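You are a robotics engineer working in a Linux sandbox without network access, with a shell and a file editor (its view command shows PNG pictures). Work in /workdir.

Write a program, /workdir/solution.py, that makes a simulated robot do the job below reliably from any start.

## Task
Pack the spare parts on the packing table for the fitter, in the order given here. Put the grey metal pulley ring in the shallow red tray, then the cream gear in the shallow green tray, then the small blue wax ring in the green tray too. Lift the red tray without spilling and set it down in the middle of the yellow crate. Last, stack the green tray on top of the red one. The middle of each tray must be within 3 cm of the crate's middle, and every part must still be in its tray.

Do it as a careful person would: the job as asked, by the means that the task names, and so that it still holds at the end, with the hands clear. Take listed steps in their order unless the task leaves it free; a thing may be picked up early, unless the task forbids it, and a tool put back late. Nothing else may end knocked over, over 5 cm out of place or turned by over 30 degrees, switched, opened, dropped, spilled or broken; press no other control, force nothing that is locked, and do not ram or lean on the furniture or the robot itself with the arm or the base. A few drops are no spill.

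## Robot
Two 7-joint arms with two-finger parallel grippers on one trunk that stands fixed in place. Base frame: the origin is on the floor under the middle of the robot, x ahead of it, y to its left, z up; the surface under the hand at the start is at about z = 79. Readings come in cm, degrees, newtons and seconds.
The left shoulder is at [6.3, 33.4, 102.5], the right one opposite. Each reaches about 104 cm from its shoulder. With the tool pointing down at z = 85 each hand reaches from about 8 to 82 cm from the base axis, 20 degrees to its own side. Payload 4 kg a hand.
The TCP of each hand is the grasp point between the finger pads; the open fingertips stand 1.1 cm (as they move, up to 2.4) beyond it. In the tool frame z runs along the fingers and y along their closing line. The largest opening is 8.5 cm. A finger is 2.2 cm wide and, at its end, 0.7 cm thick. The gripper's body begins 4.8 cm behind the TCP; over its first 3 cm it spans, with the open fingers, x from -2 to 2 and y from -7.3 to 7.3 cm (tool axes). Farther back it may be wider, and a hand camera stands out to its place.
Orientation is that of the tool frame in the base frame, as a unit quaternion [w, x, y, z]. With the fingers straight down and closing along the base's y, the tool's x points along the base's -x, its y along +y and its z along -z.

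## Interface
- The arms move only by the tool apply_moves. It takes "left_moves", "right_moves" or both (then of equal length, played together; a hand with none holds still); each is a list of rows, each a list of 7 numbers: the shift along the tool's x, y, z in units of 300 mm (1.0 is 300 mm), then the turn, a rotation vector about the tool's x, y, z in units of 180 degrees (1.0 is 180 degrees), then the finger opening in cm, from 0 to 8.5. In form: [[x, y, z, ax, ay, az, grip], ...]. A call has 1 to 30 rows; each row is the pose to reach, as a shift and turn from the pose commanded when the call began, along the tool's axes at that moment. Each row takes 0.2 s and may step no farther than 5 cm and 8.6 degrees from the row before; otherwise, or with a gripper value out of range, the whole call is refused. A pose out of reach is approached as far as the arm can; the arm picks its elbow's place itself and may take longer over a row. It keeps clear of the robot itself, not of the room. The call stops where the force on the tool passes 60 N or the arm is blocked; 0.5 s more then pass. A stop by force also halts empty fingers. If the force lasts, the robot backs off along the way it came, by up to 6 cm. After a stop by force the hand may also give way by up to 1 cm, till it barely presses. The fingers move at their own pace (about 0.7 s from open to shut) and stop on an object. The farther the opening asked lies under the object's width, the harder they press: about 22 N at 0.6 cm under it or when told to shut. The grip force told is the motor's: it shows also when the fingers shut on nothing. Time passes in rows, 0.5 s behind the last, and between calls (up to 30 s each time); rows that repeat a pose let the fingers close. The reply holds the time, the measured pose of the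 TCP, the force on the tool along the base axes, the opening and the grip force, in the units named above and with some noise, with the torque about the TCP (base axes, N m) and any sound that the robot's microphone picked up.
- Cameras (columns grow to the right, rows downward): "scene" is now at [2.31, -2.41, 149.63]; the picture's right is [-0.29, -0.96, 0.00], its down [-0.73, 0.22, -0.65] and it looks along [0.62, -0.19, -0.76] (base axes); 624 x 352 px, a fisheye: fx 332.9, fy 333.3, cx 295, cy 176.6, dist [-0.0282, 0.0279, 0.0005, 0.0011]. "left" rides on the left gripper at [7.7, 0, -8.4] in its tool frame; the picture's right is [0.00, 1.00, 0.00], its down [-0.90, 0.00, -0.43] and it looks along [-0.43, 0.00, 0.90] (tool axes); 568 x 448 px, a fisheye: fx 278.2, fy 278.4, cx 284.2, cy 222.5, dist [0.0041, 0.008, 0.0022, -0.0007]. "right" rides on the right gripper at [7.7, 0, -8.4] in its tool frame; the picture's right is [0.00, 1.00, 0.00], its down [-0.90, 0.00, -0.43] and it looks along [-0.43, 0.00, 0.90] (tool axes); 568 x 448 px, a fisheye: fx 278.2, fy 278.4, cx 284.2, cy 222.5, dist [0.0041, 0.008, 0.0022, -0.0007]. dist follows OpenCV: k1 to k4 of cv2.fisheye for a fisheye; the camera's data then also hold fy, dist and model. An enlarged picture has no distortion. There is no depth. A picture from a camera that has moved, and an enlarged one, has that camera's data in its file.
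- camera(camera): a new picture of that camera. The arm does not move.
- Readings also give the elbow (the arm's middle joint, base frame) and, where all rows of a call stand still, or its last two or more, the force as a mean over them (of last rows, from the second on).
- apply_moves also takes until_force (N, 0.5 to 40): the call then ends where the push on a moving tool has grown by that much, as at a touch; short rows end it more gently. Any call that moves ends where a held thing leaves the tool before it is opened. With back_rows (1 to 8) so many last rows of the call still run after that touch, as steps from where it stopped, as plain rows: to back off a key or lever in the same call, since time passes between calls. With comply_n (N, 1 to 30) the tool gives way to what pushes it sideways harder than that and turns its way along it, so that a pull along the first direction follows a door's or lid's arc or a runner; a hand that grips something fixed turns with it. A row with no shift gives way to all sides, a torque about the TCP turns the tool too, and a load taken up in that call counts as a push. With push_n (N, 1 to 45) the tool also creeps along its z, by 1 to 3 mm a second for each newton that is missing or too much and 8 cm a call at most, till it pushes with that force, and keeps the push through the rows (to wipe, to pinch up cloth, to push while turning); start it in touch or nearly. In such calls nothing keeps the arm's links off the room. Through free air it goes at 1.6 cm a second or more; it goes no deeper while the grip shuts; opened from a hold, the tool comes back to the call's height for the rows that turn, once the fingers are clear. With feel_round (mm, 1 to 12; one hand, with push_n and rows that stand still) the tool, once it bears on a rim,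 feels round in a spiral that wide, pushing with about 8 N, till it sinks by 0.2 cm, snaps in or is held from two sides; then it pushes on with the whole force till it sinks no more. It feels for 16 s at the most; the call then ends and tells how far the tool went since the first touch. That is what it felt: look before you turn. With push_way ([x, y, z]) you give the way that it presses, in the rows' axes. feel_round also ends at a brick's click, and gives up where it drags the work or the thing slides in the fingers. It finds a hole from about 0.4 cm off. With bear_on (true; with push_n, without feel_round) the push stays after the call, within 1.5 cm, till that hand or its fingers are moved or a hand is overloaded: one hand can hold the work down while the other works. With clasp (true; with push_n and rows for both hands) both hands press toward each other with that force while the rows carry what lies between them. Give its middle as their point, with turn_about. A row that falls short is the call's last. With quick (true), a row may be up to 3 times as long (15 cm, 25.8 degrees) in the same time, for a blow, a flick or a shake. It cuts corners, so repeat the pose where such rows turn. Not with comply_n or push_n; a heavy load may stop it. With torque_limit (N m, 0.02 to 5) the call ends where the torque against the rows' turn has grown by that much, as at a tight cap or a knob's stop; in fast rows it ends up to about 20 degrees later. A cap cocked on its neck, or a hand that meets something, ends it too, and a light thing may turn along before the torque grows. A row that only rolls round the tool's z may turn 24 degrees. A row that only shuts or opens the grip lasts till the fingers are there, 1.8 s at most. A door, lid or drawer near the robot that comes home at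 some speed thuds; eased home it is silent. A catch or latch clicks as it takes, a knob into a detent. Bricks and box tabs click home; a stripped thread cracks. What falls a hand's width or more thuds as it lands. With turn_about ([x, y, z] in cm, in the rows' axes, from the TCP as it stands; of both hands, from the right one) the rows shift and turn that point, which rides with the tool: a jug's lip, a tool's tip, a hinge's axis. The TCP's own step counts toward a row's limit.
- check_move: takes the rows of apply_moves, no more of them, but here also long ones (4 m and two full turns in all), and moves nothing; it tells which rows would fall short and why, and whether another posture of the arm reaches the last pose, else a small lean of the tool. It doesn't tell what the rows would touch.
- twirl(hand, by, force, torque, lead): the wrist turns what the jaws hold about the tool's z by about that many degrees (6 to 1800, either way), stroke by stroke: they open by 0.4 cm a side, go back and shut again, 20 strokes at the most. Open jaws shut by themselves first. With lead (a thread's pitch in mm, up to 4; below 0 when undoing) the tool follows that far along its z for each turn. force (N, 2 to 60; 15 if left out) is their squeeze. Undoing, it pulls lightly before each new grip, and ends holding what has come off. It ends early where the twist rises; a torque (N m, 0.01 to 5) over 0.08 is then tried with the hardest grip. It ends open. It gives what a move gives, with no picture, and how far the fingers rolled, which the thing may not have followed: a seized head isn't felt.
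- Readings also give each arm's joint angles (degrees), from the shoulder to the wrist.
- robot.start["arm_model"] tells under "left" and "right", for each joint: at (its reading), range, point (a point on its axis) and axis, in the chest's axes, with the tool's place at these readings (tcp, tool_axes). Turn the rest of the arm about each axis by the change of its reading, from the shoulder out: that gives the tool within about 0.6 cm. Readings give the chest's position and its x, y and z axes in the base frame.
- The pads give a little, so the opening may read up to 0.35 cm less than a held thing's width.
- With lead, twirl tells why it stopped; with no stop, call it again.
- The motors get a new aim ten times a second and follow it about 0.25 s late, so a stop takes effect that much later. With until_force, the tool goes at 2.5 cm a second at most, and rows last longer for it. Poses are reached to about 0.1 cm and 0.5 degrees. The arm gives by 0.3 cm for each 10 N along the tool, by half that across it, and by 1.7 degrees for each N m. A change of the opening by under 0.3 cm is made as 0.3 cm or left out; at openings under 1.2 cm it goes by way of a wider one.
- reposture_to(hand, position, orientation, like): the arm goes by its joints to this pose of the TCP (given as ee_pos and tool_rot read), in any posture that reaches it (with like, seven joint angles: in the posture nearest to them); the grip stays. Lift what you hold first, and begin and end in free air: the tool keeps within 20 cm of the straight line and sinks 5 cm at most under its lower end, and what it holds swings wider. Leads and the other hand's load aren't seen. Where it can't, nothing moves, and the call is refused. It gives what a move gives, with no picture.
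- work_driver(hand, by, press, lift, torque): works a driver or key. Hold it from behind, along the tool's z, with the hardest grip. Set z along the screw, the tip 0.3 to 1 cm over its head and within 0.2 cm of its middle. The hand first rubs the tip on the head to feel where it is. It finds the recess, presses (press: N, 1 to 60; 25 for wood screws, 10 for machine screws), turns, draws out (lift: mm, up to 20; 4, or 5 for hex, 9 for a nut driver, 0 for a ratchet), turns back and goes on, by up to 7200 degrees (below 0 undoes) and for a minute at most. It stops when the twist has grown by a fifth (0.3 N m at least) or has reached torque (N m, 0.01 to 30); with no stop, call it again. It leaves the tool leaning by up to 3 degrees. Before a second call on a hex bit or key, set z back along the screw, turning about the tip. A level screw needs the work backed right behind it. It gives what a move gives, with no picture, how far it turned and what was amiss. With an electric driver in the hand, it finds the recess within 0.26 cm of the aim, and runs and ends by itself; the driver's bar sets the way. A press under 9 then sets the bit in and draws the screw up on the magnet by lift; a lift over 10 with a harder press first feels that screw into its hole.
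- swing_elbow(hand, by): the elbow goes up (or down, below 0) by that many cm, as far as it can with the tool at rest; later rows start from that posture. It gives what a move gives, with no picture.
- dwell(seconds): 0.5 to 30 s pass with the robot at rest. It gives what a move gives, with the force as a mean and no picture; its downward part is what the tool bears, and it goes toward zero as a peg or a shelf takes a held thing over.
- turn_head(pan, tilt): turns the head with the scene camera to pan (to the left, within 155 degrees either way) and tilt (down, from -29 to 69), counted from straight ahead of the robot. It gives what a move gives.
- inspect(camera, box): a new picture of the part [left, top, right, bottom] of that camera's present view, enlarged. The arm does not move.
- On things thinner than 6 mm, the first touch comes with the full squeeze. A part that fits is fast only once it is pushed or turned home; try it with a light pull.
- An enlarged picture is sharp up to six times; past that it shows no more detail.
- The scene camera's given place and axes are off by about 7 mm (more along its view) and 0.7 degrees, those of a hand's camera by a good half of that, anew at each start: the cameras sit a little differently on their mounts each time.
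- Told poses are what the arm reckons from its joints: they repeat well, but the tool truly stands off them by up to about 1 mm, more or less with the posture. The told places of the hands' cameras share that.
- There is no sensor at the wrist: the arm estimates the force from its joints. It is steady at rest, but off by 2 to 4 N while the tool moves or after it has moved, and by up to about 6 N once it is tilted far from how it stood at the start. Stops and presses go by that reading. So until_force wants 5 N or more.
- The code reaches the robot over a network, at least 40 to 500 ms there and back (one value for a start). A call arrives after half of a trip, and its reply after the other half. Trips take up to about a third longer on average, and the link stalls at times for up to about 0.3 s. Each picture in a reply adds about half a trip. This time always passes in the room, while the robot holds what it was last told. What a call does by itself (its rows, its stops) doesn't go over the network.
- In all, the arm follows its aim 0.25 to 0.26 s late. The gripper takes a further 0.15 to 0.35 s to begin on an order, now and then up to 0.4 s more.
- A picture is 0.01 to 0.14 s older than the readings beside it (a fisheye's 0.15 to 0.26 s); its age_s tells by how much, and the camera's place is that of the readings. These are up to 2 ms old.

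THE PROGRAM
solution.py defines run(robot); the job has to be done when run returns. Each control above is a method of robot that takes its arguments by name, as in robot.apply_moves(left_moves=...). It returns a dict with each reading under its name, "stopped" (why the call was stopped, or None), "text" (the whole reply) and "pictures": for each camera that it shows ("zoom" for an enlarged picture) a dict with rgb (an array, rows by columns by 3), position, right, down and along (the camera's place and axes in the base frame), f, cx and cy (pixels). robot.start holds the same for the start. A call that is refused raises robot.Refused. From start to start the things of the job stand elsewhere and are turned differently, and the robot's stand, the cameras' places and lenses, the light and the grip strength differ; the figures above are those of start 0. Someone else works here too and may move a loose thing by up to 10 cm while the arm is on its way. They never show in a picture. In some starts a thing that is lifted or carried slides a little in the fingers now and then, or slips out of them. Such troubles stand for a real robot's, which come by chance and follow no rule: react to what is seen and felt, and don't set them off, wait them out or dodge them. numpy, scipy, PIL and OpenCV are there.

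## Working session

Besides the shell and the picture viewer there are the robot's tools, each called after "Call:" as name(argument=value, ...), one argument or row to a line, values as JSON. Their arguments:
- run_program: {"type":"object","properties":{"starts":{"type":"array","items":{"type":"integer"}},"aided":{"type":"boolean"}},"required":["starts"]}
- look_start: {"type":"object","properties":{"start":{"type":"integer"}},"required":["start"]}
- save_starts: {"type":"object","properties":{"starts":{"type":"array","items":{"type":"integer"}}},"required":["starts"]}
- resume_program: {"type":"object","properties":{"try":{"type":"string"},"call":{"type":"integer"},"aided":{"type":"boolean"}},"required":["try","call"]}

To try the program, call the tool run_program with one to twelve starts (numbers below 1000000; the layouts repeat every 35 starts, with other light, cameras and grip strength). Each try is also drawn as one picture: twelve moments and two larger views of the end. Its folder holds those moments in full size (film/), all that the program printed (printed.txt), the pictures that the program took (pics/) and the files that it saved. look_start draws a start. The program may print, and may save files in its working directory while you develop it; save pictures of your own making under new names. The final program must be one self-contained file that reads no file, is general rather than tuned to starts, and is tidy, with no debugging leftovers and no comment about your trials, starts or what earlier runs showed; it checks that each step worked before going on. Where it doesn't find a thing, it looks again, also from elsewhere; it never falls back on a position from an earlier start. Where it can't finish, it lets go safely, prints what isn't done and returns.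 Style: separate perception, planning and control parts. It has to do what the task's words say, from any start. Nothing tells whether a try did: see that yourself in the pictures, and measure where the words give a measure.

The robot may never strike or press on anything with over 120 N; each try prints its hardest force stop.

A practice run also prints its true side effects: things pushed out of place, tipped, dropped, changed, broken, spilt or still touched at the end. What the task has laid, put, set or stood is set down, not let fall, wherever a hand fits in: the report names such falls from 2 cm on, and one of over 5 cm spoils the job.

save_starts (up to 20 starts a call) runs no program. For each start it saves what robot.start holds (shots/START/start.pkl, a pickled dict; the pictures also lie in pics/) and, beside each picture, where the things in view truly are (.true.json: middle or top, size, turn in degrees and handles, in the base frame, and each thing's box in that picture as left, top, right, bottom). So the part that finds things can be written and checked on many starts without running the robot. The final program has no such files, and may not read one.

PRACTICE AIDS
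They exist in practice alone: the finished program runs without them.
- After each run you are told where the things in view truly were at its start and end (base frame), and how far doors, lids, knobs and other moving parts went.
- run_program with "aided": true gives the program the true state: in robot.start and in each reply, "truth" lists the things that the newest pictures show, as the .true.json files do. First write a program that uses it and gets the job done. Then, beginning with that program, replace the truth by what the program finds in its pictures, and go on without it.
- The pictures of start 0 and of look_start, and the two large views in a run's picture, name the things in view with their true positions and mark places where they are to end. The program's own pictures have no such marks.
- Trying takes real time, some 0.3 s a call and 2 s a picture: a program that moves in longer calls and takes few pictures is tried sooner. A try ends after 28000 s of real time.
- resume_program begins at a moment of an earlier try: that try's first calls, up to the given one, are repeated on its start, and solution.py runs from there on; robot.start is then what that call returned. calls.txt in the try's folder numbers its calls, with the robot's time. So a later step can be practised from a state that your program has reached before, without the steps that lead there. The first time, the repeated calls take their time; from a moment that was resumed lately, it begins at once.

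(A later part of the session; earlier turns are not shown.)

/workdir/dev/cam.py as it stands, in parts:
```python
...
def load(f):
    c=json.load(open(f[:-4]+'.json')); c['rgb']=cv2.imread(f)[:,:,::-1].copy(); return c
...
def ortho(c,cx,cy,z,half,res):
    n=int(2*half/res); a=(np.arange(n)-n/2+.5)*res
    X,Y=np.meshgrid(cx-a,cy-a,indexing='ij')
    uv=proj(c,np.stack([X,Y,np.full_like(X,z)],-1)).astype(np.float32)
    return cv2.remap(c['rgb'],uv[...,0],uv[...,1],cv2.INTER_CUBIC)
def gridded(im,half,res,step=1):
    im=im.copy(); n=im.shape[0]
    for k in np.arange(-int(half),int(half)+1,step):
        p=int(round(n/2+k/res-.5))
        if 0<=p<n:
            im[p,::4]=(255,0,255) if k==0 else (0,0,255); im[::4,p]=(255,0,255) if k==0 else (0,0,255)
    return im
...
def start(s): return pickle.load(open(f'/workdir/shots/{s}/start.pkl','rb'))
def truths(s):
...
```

View /workdir/dev/g.png

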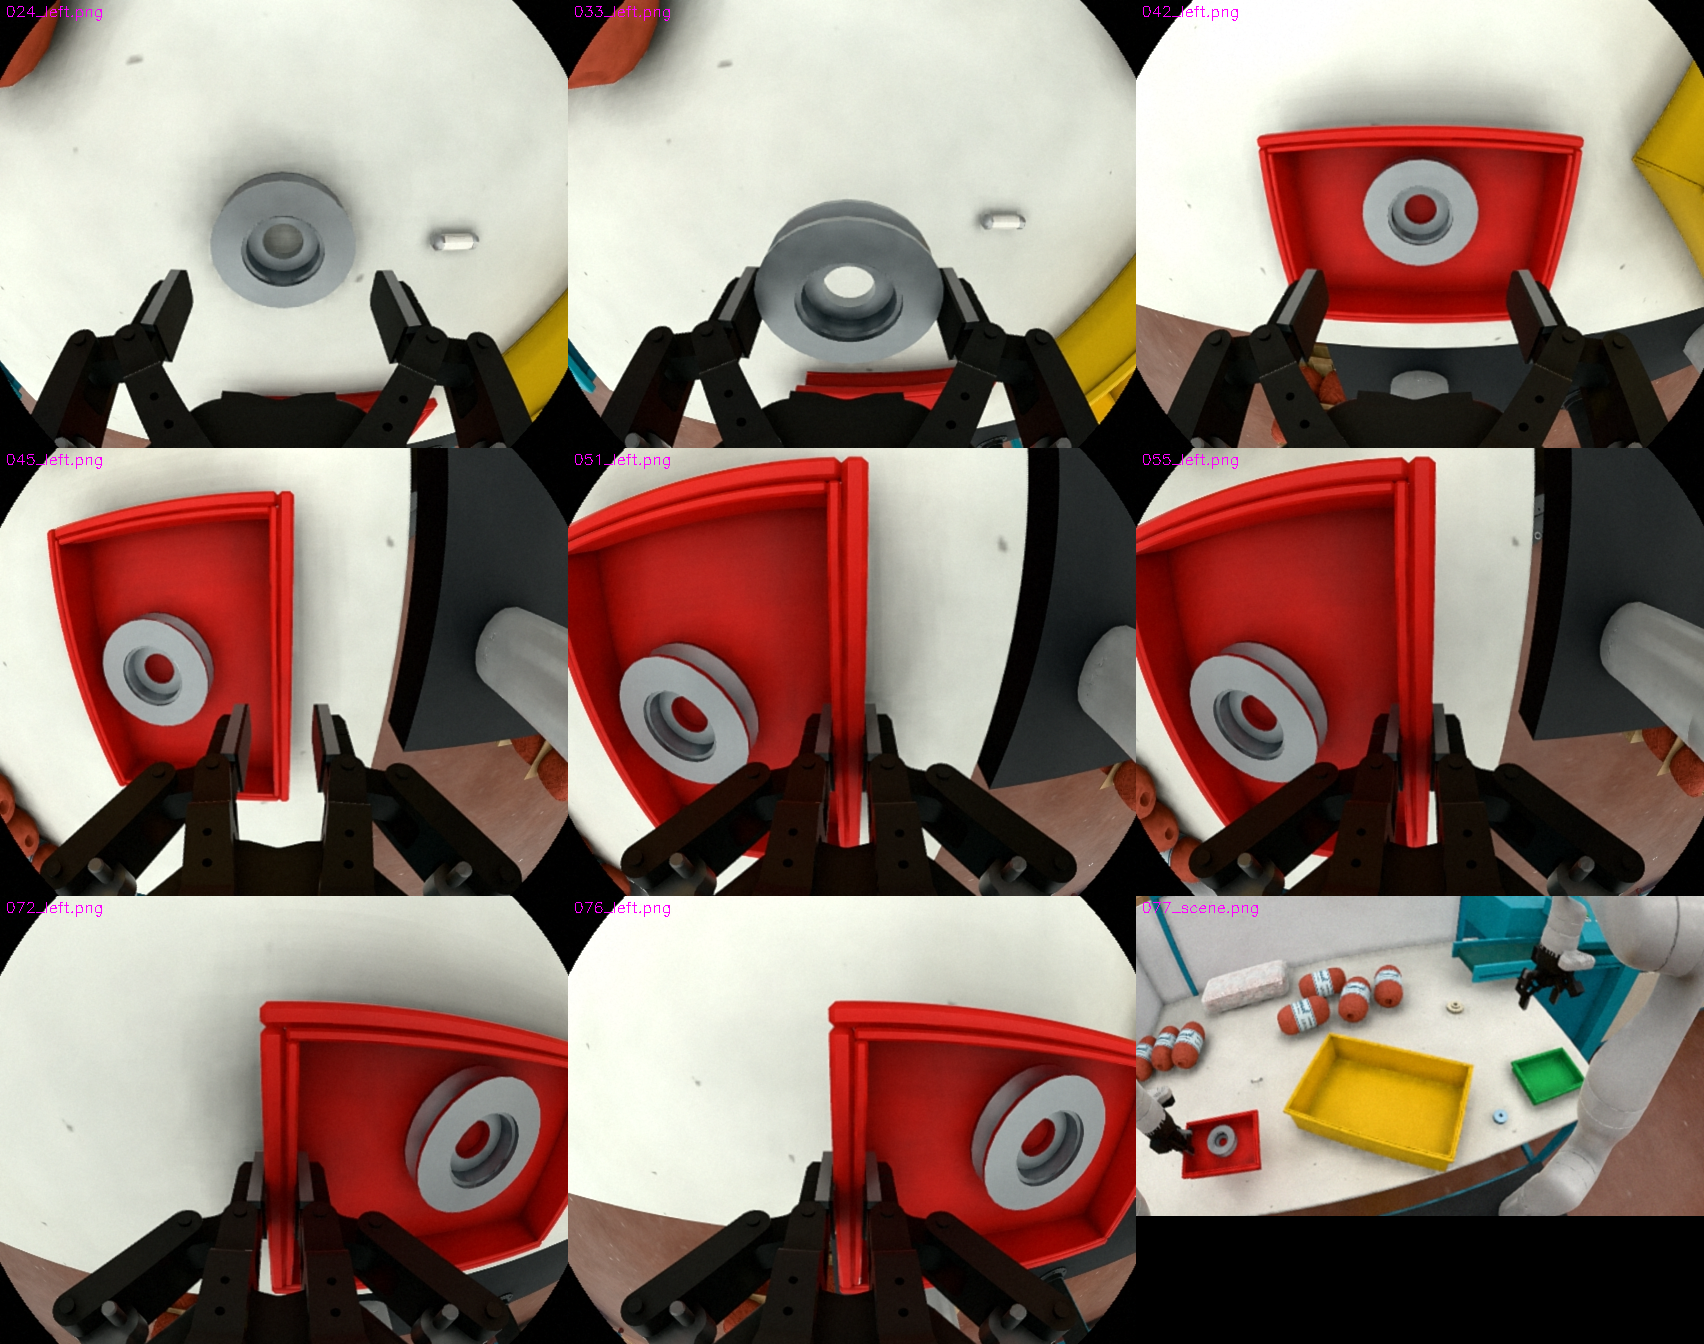

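```bash
cd /workdir && cat > dev/t.py <<'EOF'
import sys; sys.path.insert(0,'dev')
from cam import *
for s in list(range(35))+[35,36,70]:
    d=start(s); T=truths(s)
    f=lambda n: '%5.0f %4.0f'%tuple(T[n][0]) if n in T else '    ?    ?'
    print('%2d'%s,'crate',f('crate'),'%4.0f'%T['crate'][1],'| red',f('red'),'| pul',f('pulley'),'| fuse',f('fuse'),'| grn',f('green'),'| gear',f('gear'),'| wax',f('wax'),'| L',np.round(d['left_ee_pos']).astype(int),'R',np.round(d['right_ee_pos']).astype(int), int(d['left_joint angles'][6]),int(d['right_joint angles'][6]))
EOF
python3 dev/t.py; cat shots/0/pics/000_scene.true.json | head -c 1500
```

```text
 0 crate    44   -9   57 | red    38   33 | pul    63   38 | fuse     ?    ? | grn    38  -60 | gear    76  -44 | wax    31  -38 | L [ 46   5 116] R [ 42 -47 109] 143 -147
 1 crate    62   -6  167 | red    51   53 | pul    52   29 | fuse     ?    ? | grn    57  -58 | gear    51  -37 | wax    58  -38 | L [ 54   6 110] R [ 38 -26 113] 146 132
 2 crate    49   -2   86 | red    61   55 | pul    52   34 | fuse     ?    ? | grn    68  -48 | gear    52  -44 | wax    40  -38 | L [ 45   7 109] R [ 48 -25 107] 139 143
 3 crate    40    9 -167 | red    29   54 | pul    72   34 | fuse     ?    ? | grn    38  -26 | gear    71  -18 | wax    53  -19 | L [ 42  18 110] R [ 45 -10 113] 148 143
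 4 crate    49   16 -163 | red    44   61 | pul    90   26 | fuse     ?    ? | grn    39  -52 | gear    53  -47 | wax    49  -19 | L [ 44  61 105] R [ 40 -23 116] -134 143
 5 crate    48  -13   10 | red    47   44 | pul    86   29 | fuse    73   36 | grn    56  -64 | gear    87  -40 | wax    59  -46 | L [ 49  54 110] R [ 46 -38 111] -139 -150
 6 crate    53   -9   -5 | red    52   42 | pul    74   30 | fuse    63   41 | grn    51  -50 | gear    69  -48 | wax    26  -37 | L [ 37  50 114] R [ 47 -41 107] -147 -147
 7 crate    55   20   10 | red    34   54 | pul    86   30 | fuse     ?    ? | grn    63  -39 | gear    45  -19 | wax    30   -5 | L [ 42  19 108] R [ 43 -17 111] 152 142
 8 crate    49  -14  -90 | red    47   26 | pul    69   12 | fuse     ?    ? | grn    42  -64 | gear    72  -39 | wax    30  -29 | L [ 46  -1 116] R [ 43 -45 109] 140 -146
 9 crate    44   12   12 | red    52   60 | pul    79   34 | fuse     ?    ? | grn    40  -34 | gear    61  -28 | wax    41  -19 | L [ 42  19 115] R [ 43 -15 110] 149 145
10 crate    43   15  179 | red    30   46 | pul    60   61 | fuse    63   50 | grn    42  -36 | gear    59  -38 | wax    31  -22 | L [ 49  24 107] R [ 42 -18 113] 153 146
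11 crate    59   -4  -99 | red    53   32 | pul    79   34 | fuse     ?    ? | grn    33  -50 | gear    64  -51 | wax    33  -13 | L [ 37   7 115] R [ 42 -34 108] 134 137
12 crate    52   -9 -160 | red    58   41 | pul    85   24 | fuse     ?    ? | grn    50  -51 | gear    82  -37 | wax    35  -35 | L [ 47  57 110] R [ 45 -31 111] -137 147
13 crate    52   22  172 | red    47   68 | pul    91   33 | fuse     ?    ? | grn    63  -44 | gear    71  -22 | wax    37   -8 | L [ 42  19 112] R [ 42 -18 111] 141 146
14 crate    44   11  169 | red    39   55 | pul    83   38 | fuse     ?    ? | grn    52  -36 | gear    77  -14 | wax    30  -13 | L [ 30  59 108] R [ 42 -19 107] -131 138
15 crate    44  -18   26 | red    34   18 | pul    51   29 | fuse     ?    ? | grn    50  -70 | gear    56  -46 | wax    32  -49 | L [ 46  -6 113] R [ 42 -46 107] 138 -147
16 crate    45   21  -44 | red    31   66 | pul    84   36 | fuse     ?    ? | grn    49  -38 | gear    53  -16 | wax    32  -28 | L [ 29  59 110] R [ 35 -13 116] -130 146
17 crate    41   13   85 | red    32   57 | pul    61   64 | fuse    63   53 | grn    52  -24 | gear    68  -34 | wax    27  -13 | L [ 45  31 110] R [ 45  -7 105] 145 140
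18 crate    59    9  -91 | red    47   42 | pul    85   48 | fuse     ?    ? | grn    70  -46 | gear    81  -18 | wax    37  -12 | L [ 32  56 114] R [ 41 -20 116] -137 150
19 crate    50    3  148 | red    49   50 | pul    83   39 | fuse     ?    ? | grn    44  -41 | gear    67  -33 | wax    30  -26 | L [ 33  55 110] R [ 41 -20 111] -137 138
20 crate    41   16  -27 | red    49   65 | pul    73   46 | fuse     ?    ? | grn    33  -34 | gear    51  -28 | wax    25  -12 | L [ 28  60 111] R [ 36 -10 115] -128 142
21 crate    56  -14  -20 | red    40   32 | pul    80   26 | fuse     ?    ? | grn    55  -59 | gear    48  -41 | wax    42  -56 | L [ 46  -2 114] R [ 47 -43 107] 140 -141
22 crate    49   10   92 | red    50   72 | pul    85   40 | fuse     ?    ? | grn    53  -44 | gear    72  -38 | wax    36  -35 | L [ 32  57 115] R [ 40 -22 110] -136 133
23 crate    58   -2   62 | red    52   36 | pul    74   34 | fuse     ?    ? | grn    67  -52 | gear    83  -43 | wax    37  -43 | L [ 54   6 112] R [ 37 -28 116] 146 135
24 crate    48    4 -177 | red    49   46 | pul    84   28 | fuse    68   40 | grn    59  -59 | gear    60  -38 | wax    32  -24 | L [ 47  57 105] R [ 38 -26 113] -135 131
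25 crate    44    6   91 | red    28   47 | pul    91   28 | fuse    71   42 | grn    58  -45 | gear    81  -32 | wax    35  -21 | L [ 44  61 105] R [ 38 -26 113] -133 130
26 crate    39  -19  -99 | red    50   41 | pul    65   32 | fuse    68   24 | grn    55  -61 | gear    69  -43 | wax    36  -53 | L [ 54  -1 107] R [ 41 -46 108] 139 -148
27 crate    44    6 -177 | red    62   55 | pul    90   24 | fuse     ?    ? | grn    60  -50 | gear    83  -36 | wax    34  -39 | L [ 45  60 105] R [ 38 -26 116] -133 133
28 crate    46   -6  -18 | red    39   54 | pul    76   26 | fuse    63   38 | grn    57  -49 | gear    78  -37 | wax    33  -42 | L [ 46  59 112] R [ 39 -25 113] -135 138
29 crate    52   -9   21 | red    37   37 | pul    74   41 | fuse    68   33 | grn    34  -57 | gear    76  -45 | wax    47  -40 | L [ 45   8 108] R [ 43 -33 113] 141 144
30 crate    39   24 -108 | red    30   62 | pul    71   31 | fuse     ?    ? | grn    44  -37 | gear    67  -17 | wax    30  -32 | L [ 41  20 113] R [ 43 -16 107] 152 142
31 crate    50    3   25 | red    38   43 | pul    88   35 | fuse    63   48 | grn    52  -36 | gear    40  -36 | wax    30  -32 | L [ 44  61 105] R [ 34 -15 117] -129 147
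32 crate    51  -19    0 | red    37   26 | pul    58   16 | fuse     ?    ? | grn    54  -52 | gear    74  -71 | wax    33  -48 | L [ 46  -1 118] R [ 42 -52 110] 137 -143
33 crate    46   16   23 | red    48   69 | pul    67   44 | fuse    63   55 | grn    40  -31 | gear    42  -11 | wax    25  -22 | L [ 42  34 114] R [ 36 -10 117] 147 142
34 crate    54    3   94 | red    37   48 | pul    76   30 | fuse     ?    ? | grn    37  -43 | gear    76  -39 | wax    31  -18 | L [ 43  15 115] R [ 44 -32 110] 148 145
35 crate    44   -9   56 | red    38   33 | pul    63   38 | fuse     ?    ? | grn    38  -60 | gear    76  -44 | wax    31  -38 | L [ 46   0 118] R [ 47 -54 108] 141 -138
36 crate    62   -6  167 | red    51   53 | pul    52   29 | fuse     ?    ? | grn    57  -58 | gear    51  -37 | wax    58  -38 | L [ 45   9 112] R [ 46 -28 110] 143 144
70 crate    44   -9   57 | red    38   33 | pul    63   38 | fuse    63   26 | grn    38  -60 | gear    76  -44 | wax    31  -38 | L [ 54  -3 108] R [ 43 -45 116] 141 -148
{"time_s": 0.0, "things": [{"name": "bare pulley", "centre": [63.2, 38.1, 80.0], "size": [8.0, 7.6, 2.0], "yaw": -25.0, "tilt": 0, "foot_top_z": [79.0, 81.0], "box": [83, 196, 110, 224]}, {"name": "failed sample tray", "top": [37.5, 33.0, 79.4], "size": [18.4, 12.4], "yaw": -90.0}, {"name": "nylon change gear", "centre": [75.7, -44.0, 80.1], "size": [5.9, 5.9, 2.2], "yaw": -37.0, "tilt": 0, "foot_top_z": [79.0, 81.2], "box": [340, 115, 361, 131]}, {"name": "passed sample tray", "top": [37.9, -60.0, 79.4], "size": [18.4, 12.4], "yaw": -90.0}, {"name": "wax ring", "centre": [31.0, -38.3, 79.8], "size": [3.9, 3.9, 1.6], "yaw": -72.0, "tilt": 0, "foot_top_z": [79.0, 80.6], "box": [391, 234, 409, 252]}, {"name": "failed sample tray", "centre": [37.5, 33.0, 80.7], "size":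 [21.6, 15.6, 3.5], "yaw": -90.0, "tilt": 0, "foot_top_z": [79.0, 82.5], "box": [58, 241, 156, 339]}, {"name": "steamed yarn crate", "top": [43.5, -9.2, 79.4], "size": [38.4, 24.4], "yaw": 57.0}, {"name": "passed sample tray", "centre": [37.9, -60.0, 80.7], "size": [21.6, 15.6, 3.5], "yaw": -90.0, "tilt": 0, "foot_top_z": [79.0, 82.5], "box": [410, 165, 493, 232]}, {"name": "steamed yarn crate", "centre": [43.5, -9.2, 84.0], "size": [41.6, 27.6, 10.0], "yaw": 57.0, "tilt": 0, "foot_top_z": [79.0, 89.0], "box": [161, 150, 371, 303]}]}
```

```bash
cd /workdir && cat > dev/t.py <<'EOF'
import sys; sys.path.insert(0,'dev')
from cam import *
import glob
ims=[]
for f,c,z in [('runs/004_start0/pics/024_left.png',(63.2,38.1),81),('runs/004_start0/pics/042_left.png',(39,33),81.4)]:
    ims.append(gridded(ortho(load(f),*c,z,5,0.02),5,0.02))
for s,n,z in [(1,'gear',81.2),(21,'gear',81.2),(31,'gear',80.2),(33,'gear',80.2),(9,'wax',80.6),(4,'wax',80.6)]:
    ims.append(gridded(ortho(load(f'shots/{s}/pics/000_right.png'),*truths(s)[n][0],z,5,0.02),5,0.02))
cv2.imwrite('dev/g.png',np.vstack([np.hstack(ims[:4]),np.hstack(ims[4:])])[:,:,::-1])
EOF
python3 dev/t.py
```

```text
(no output)
```

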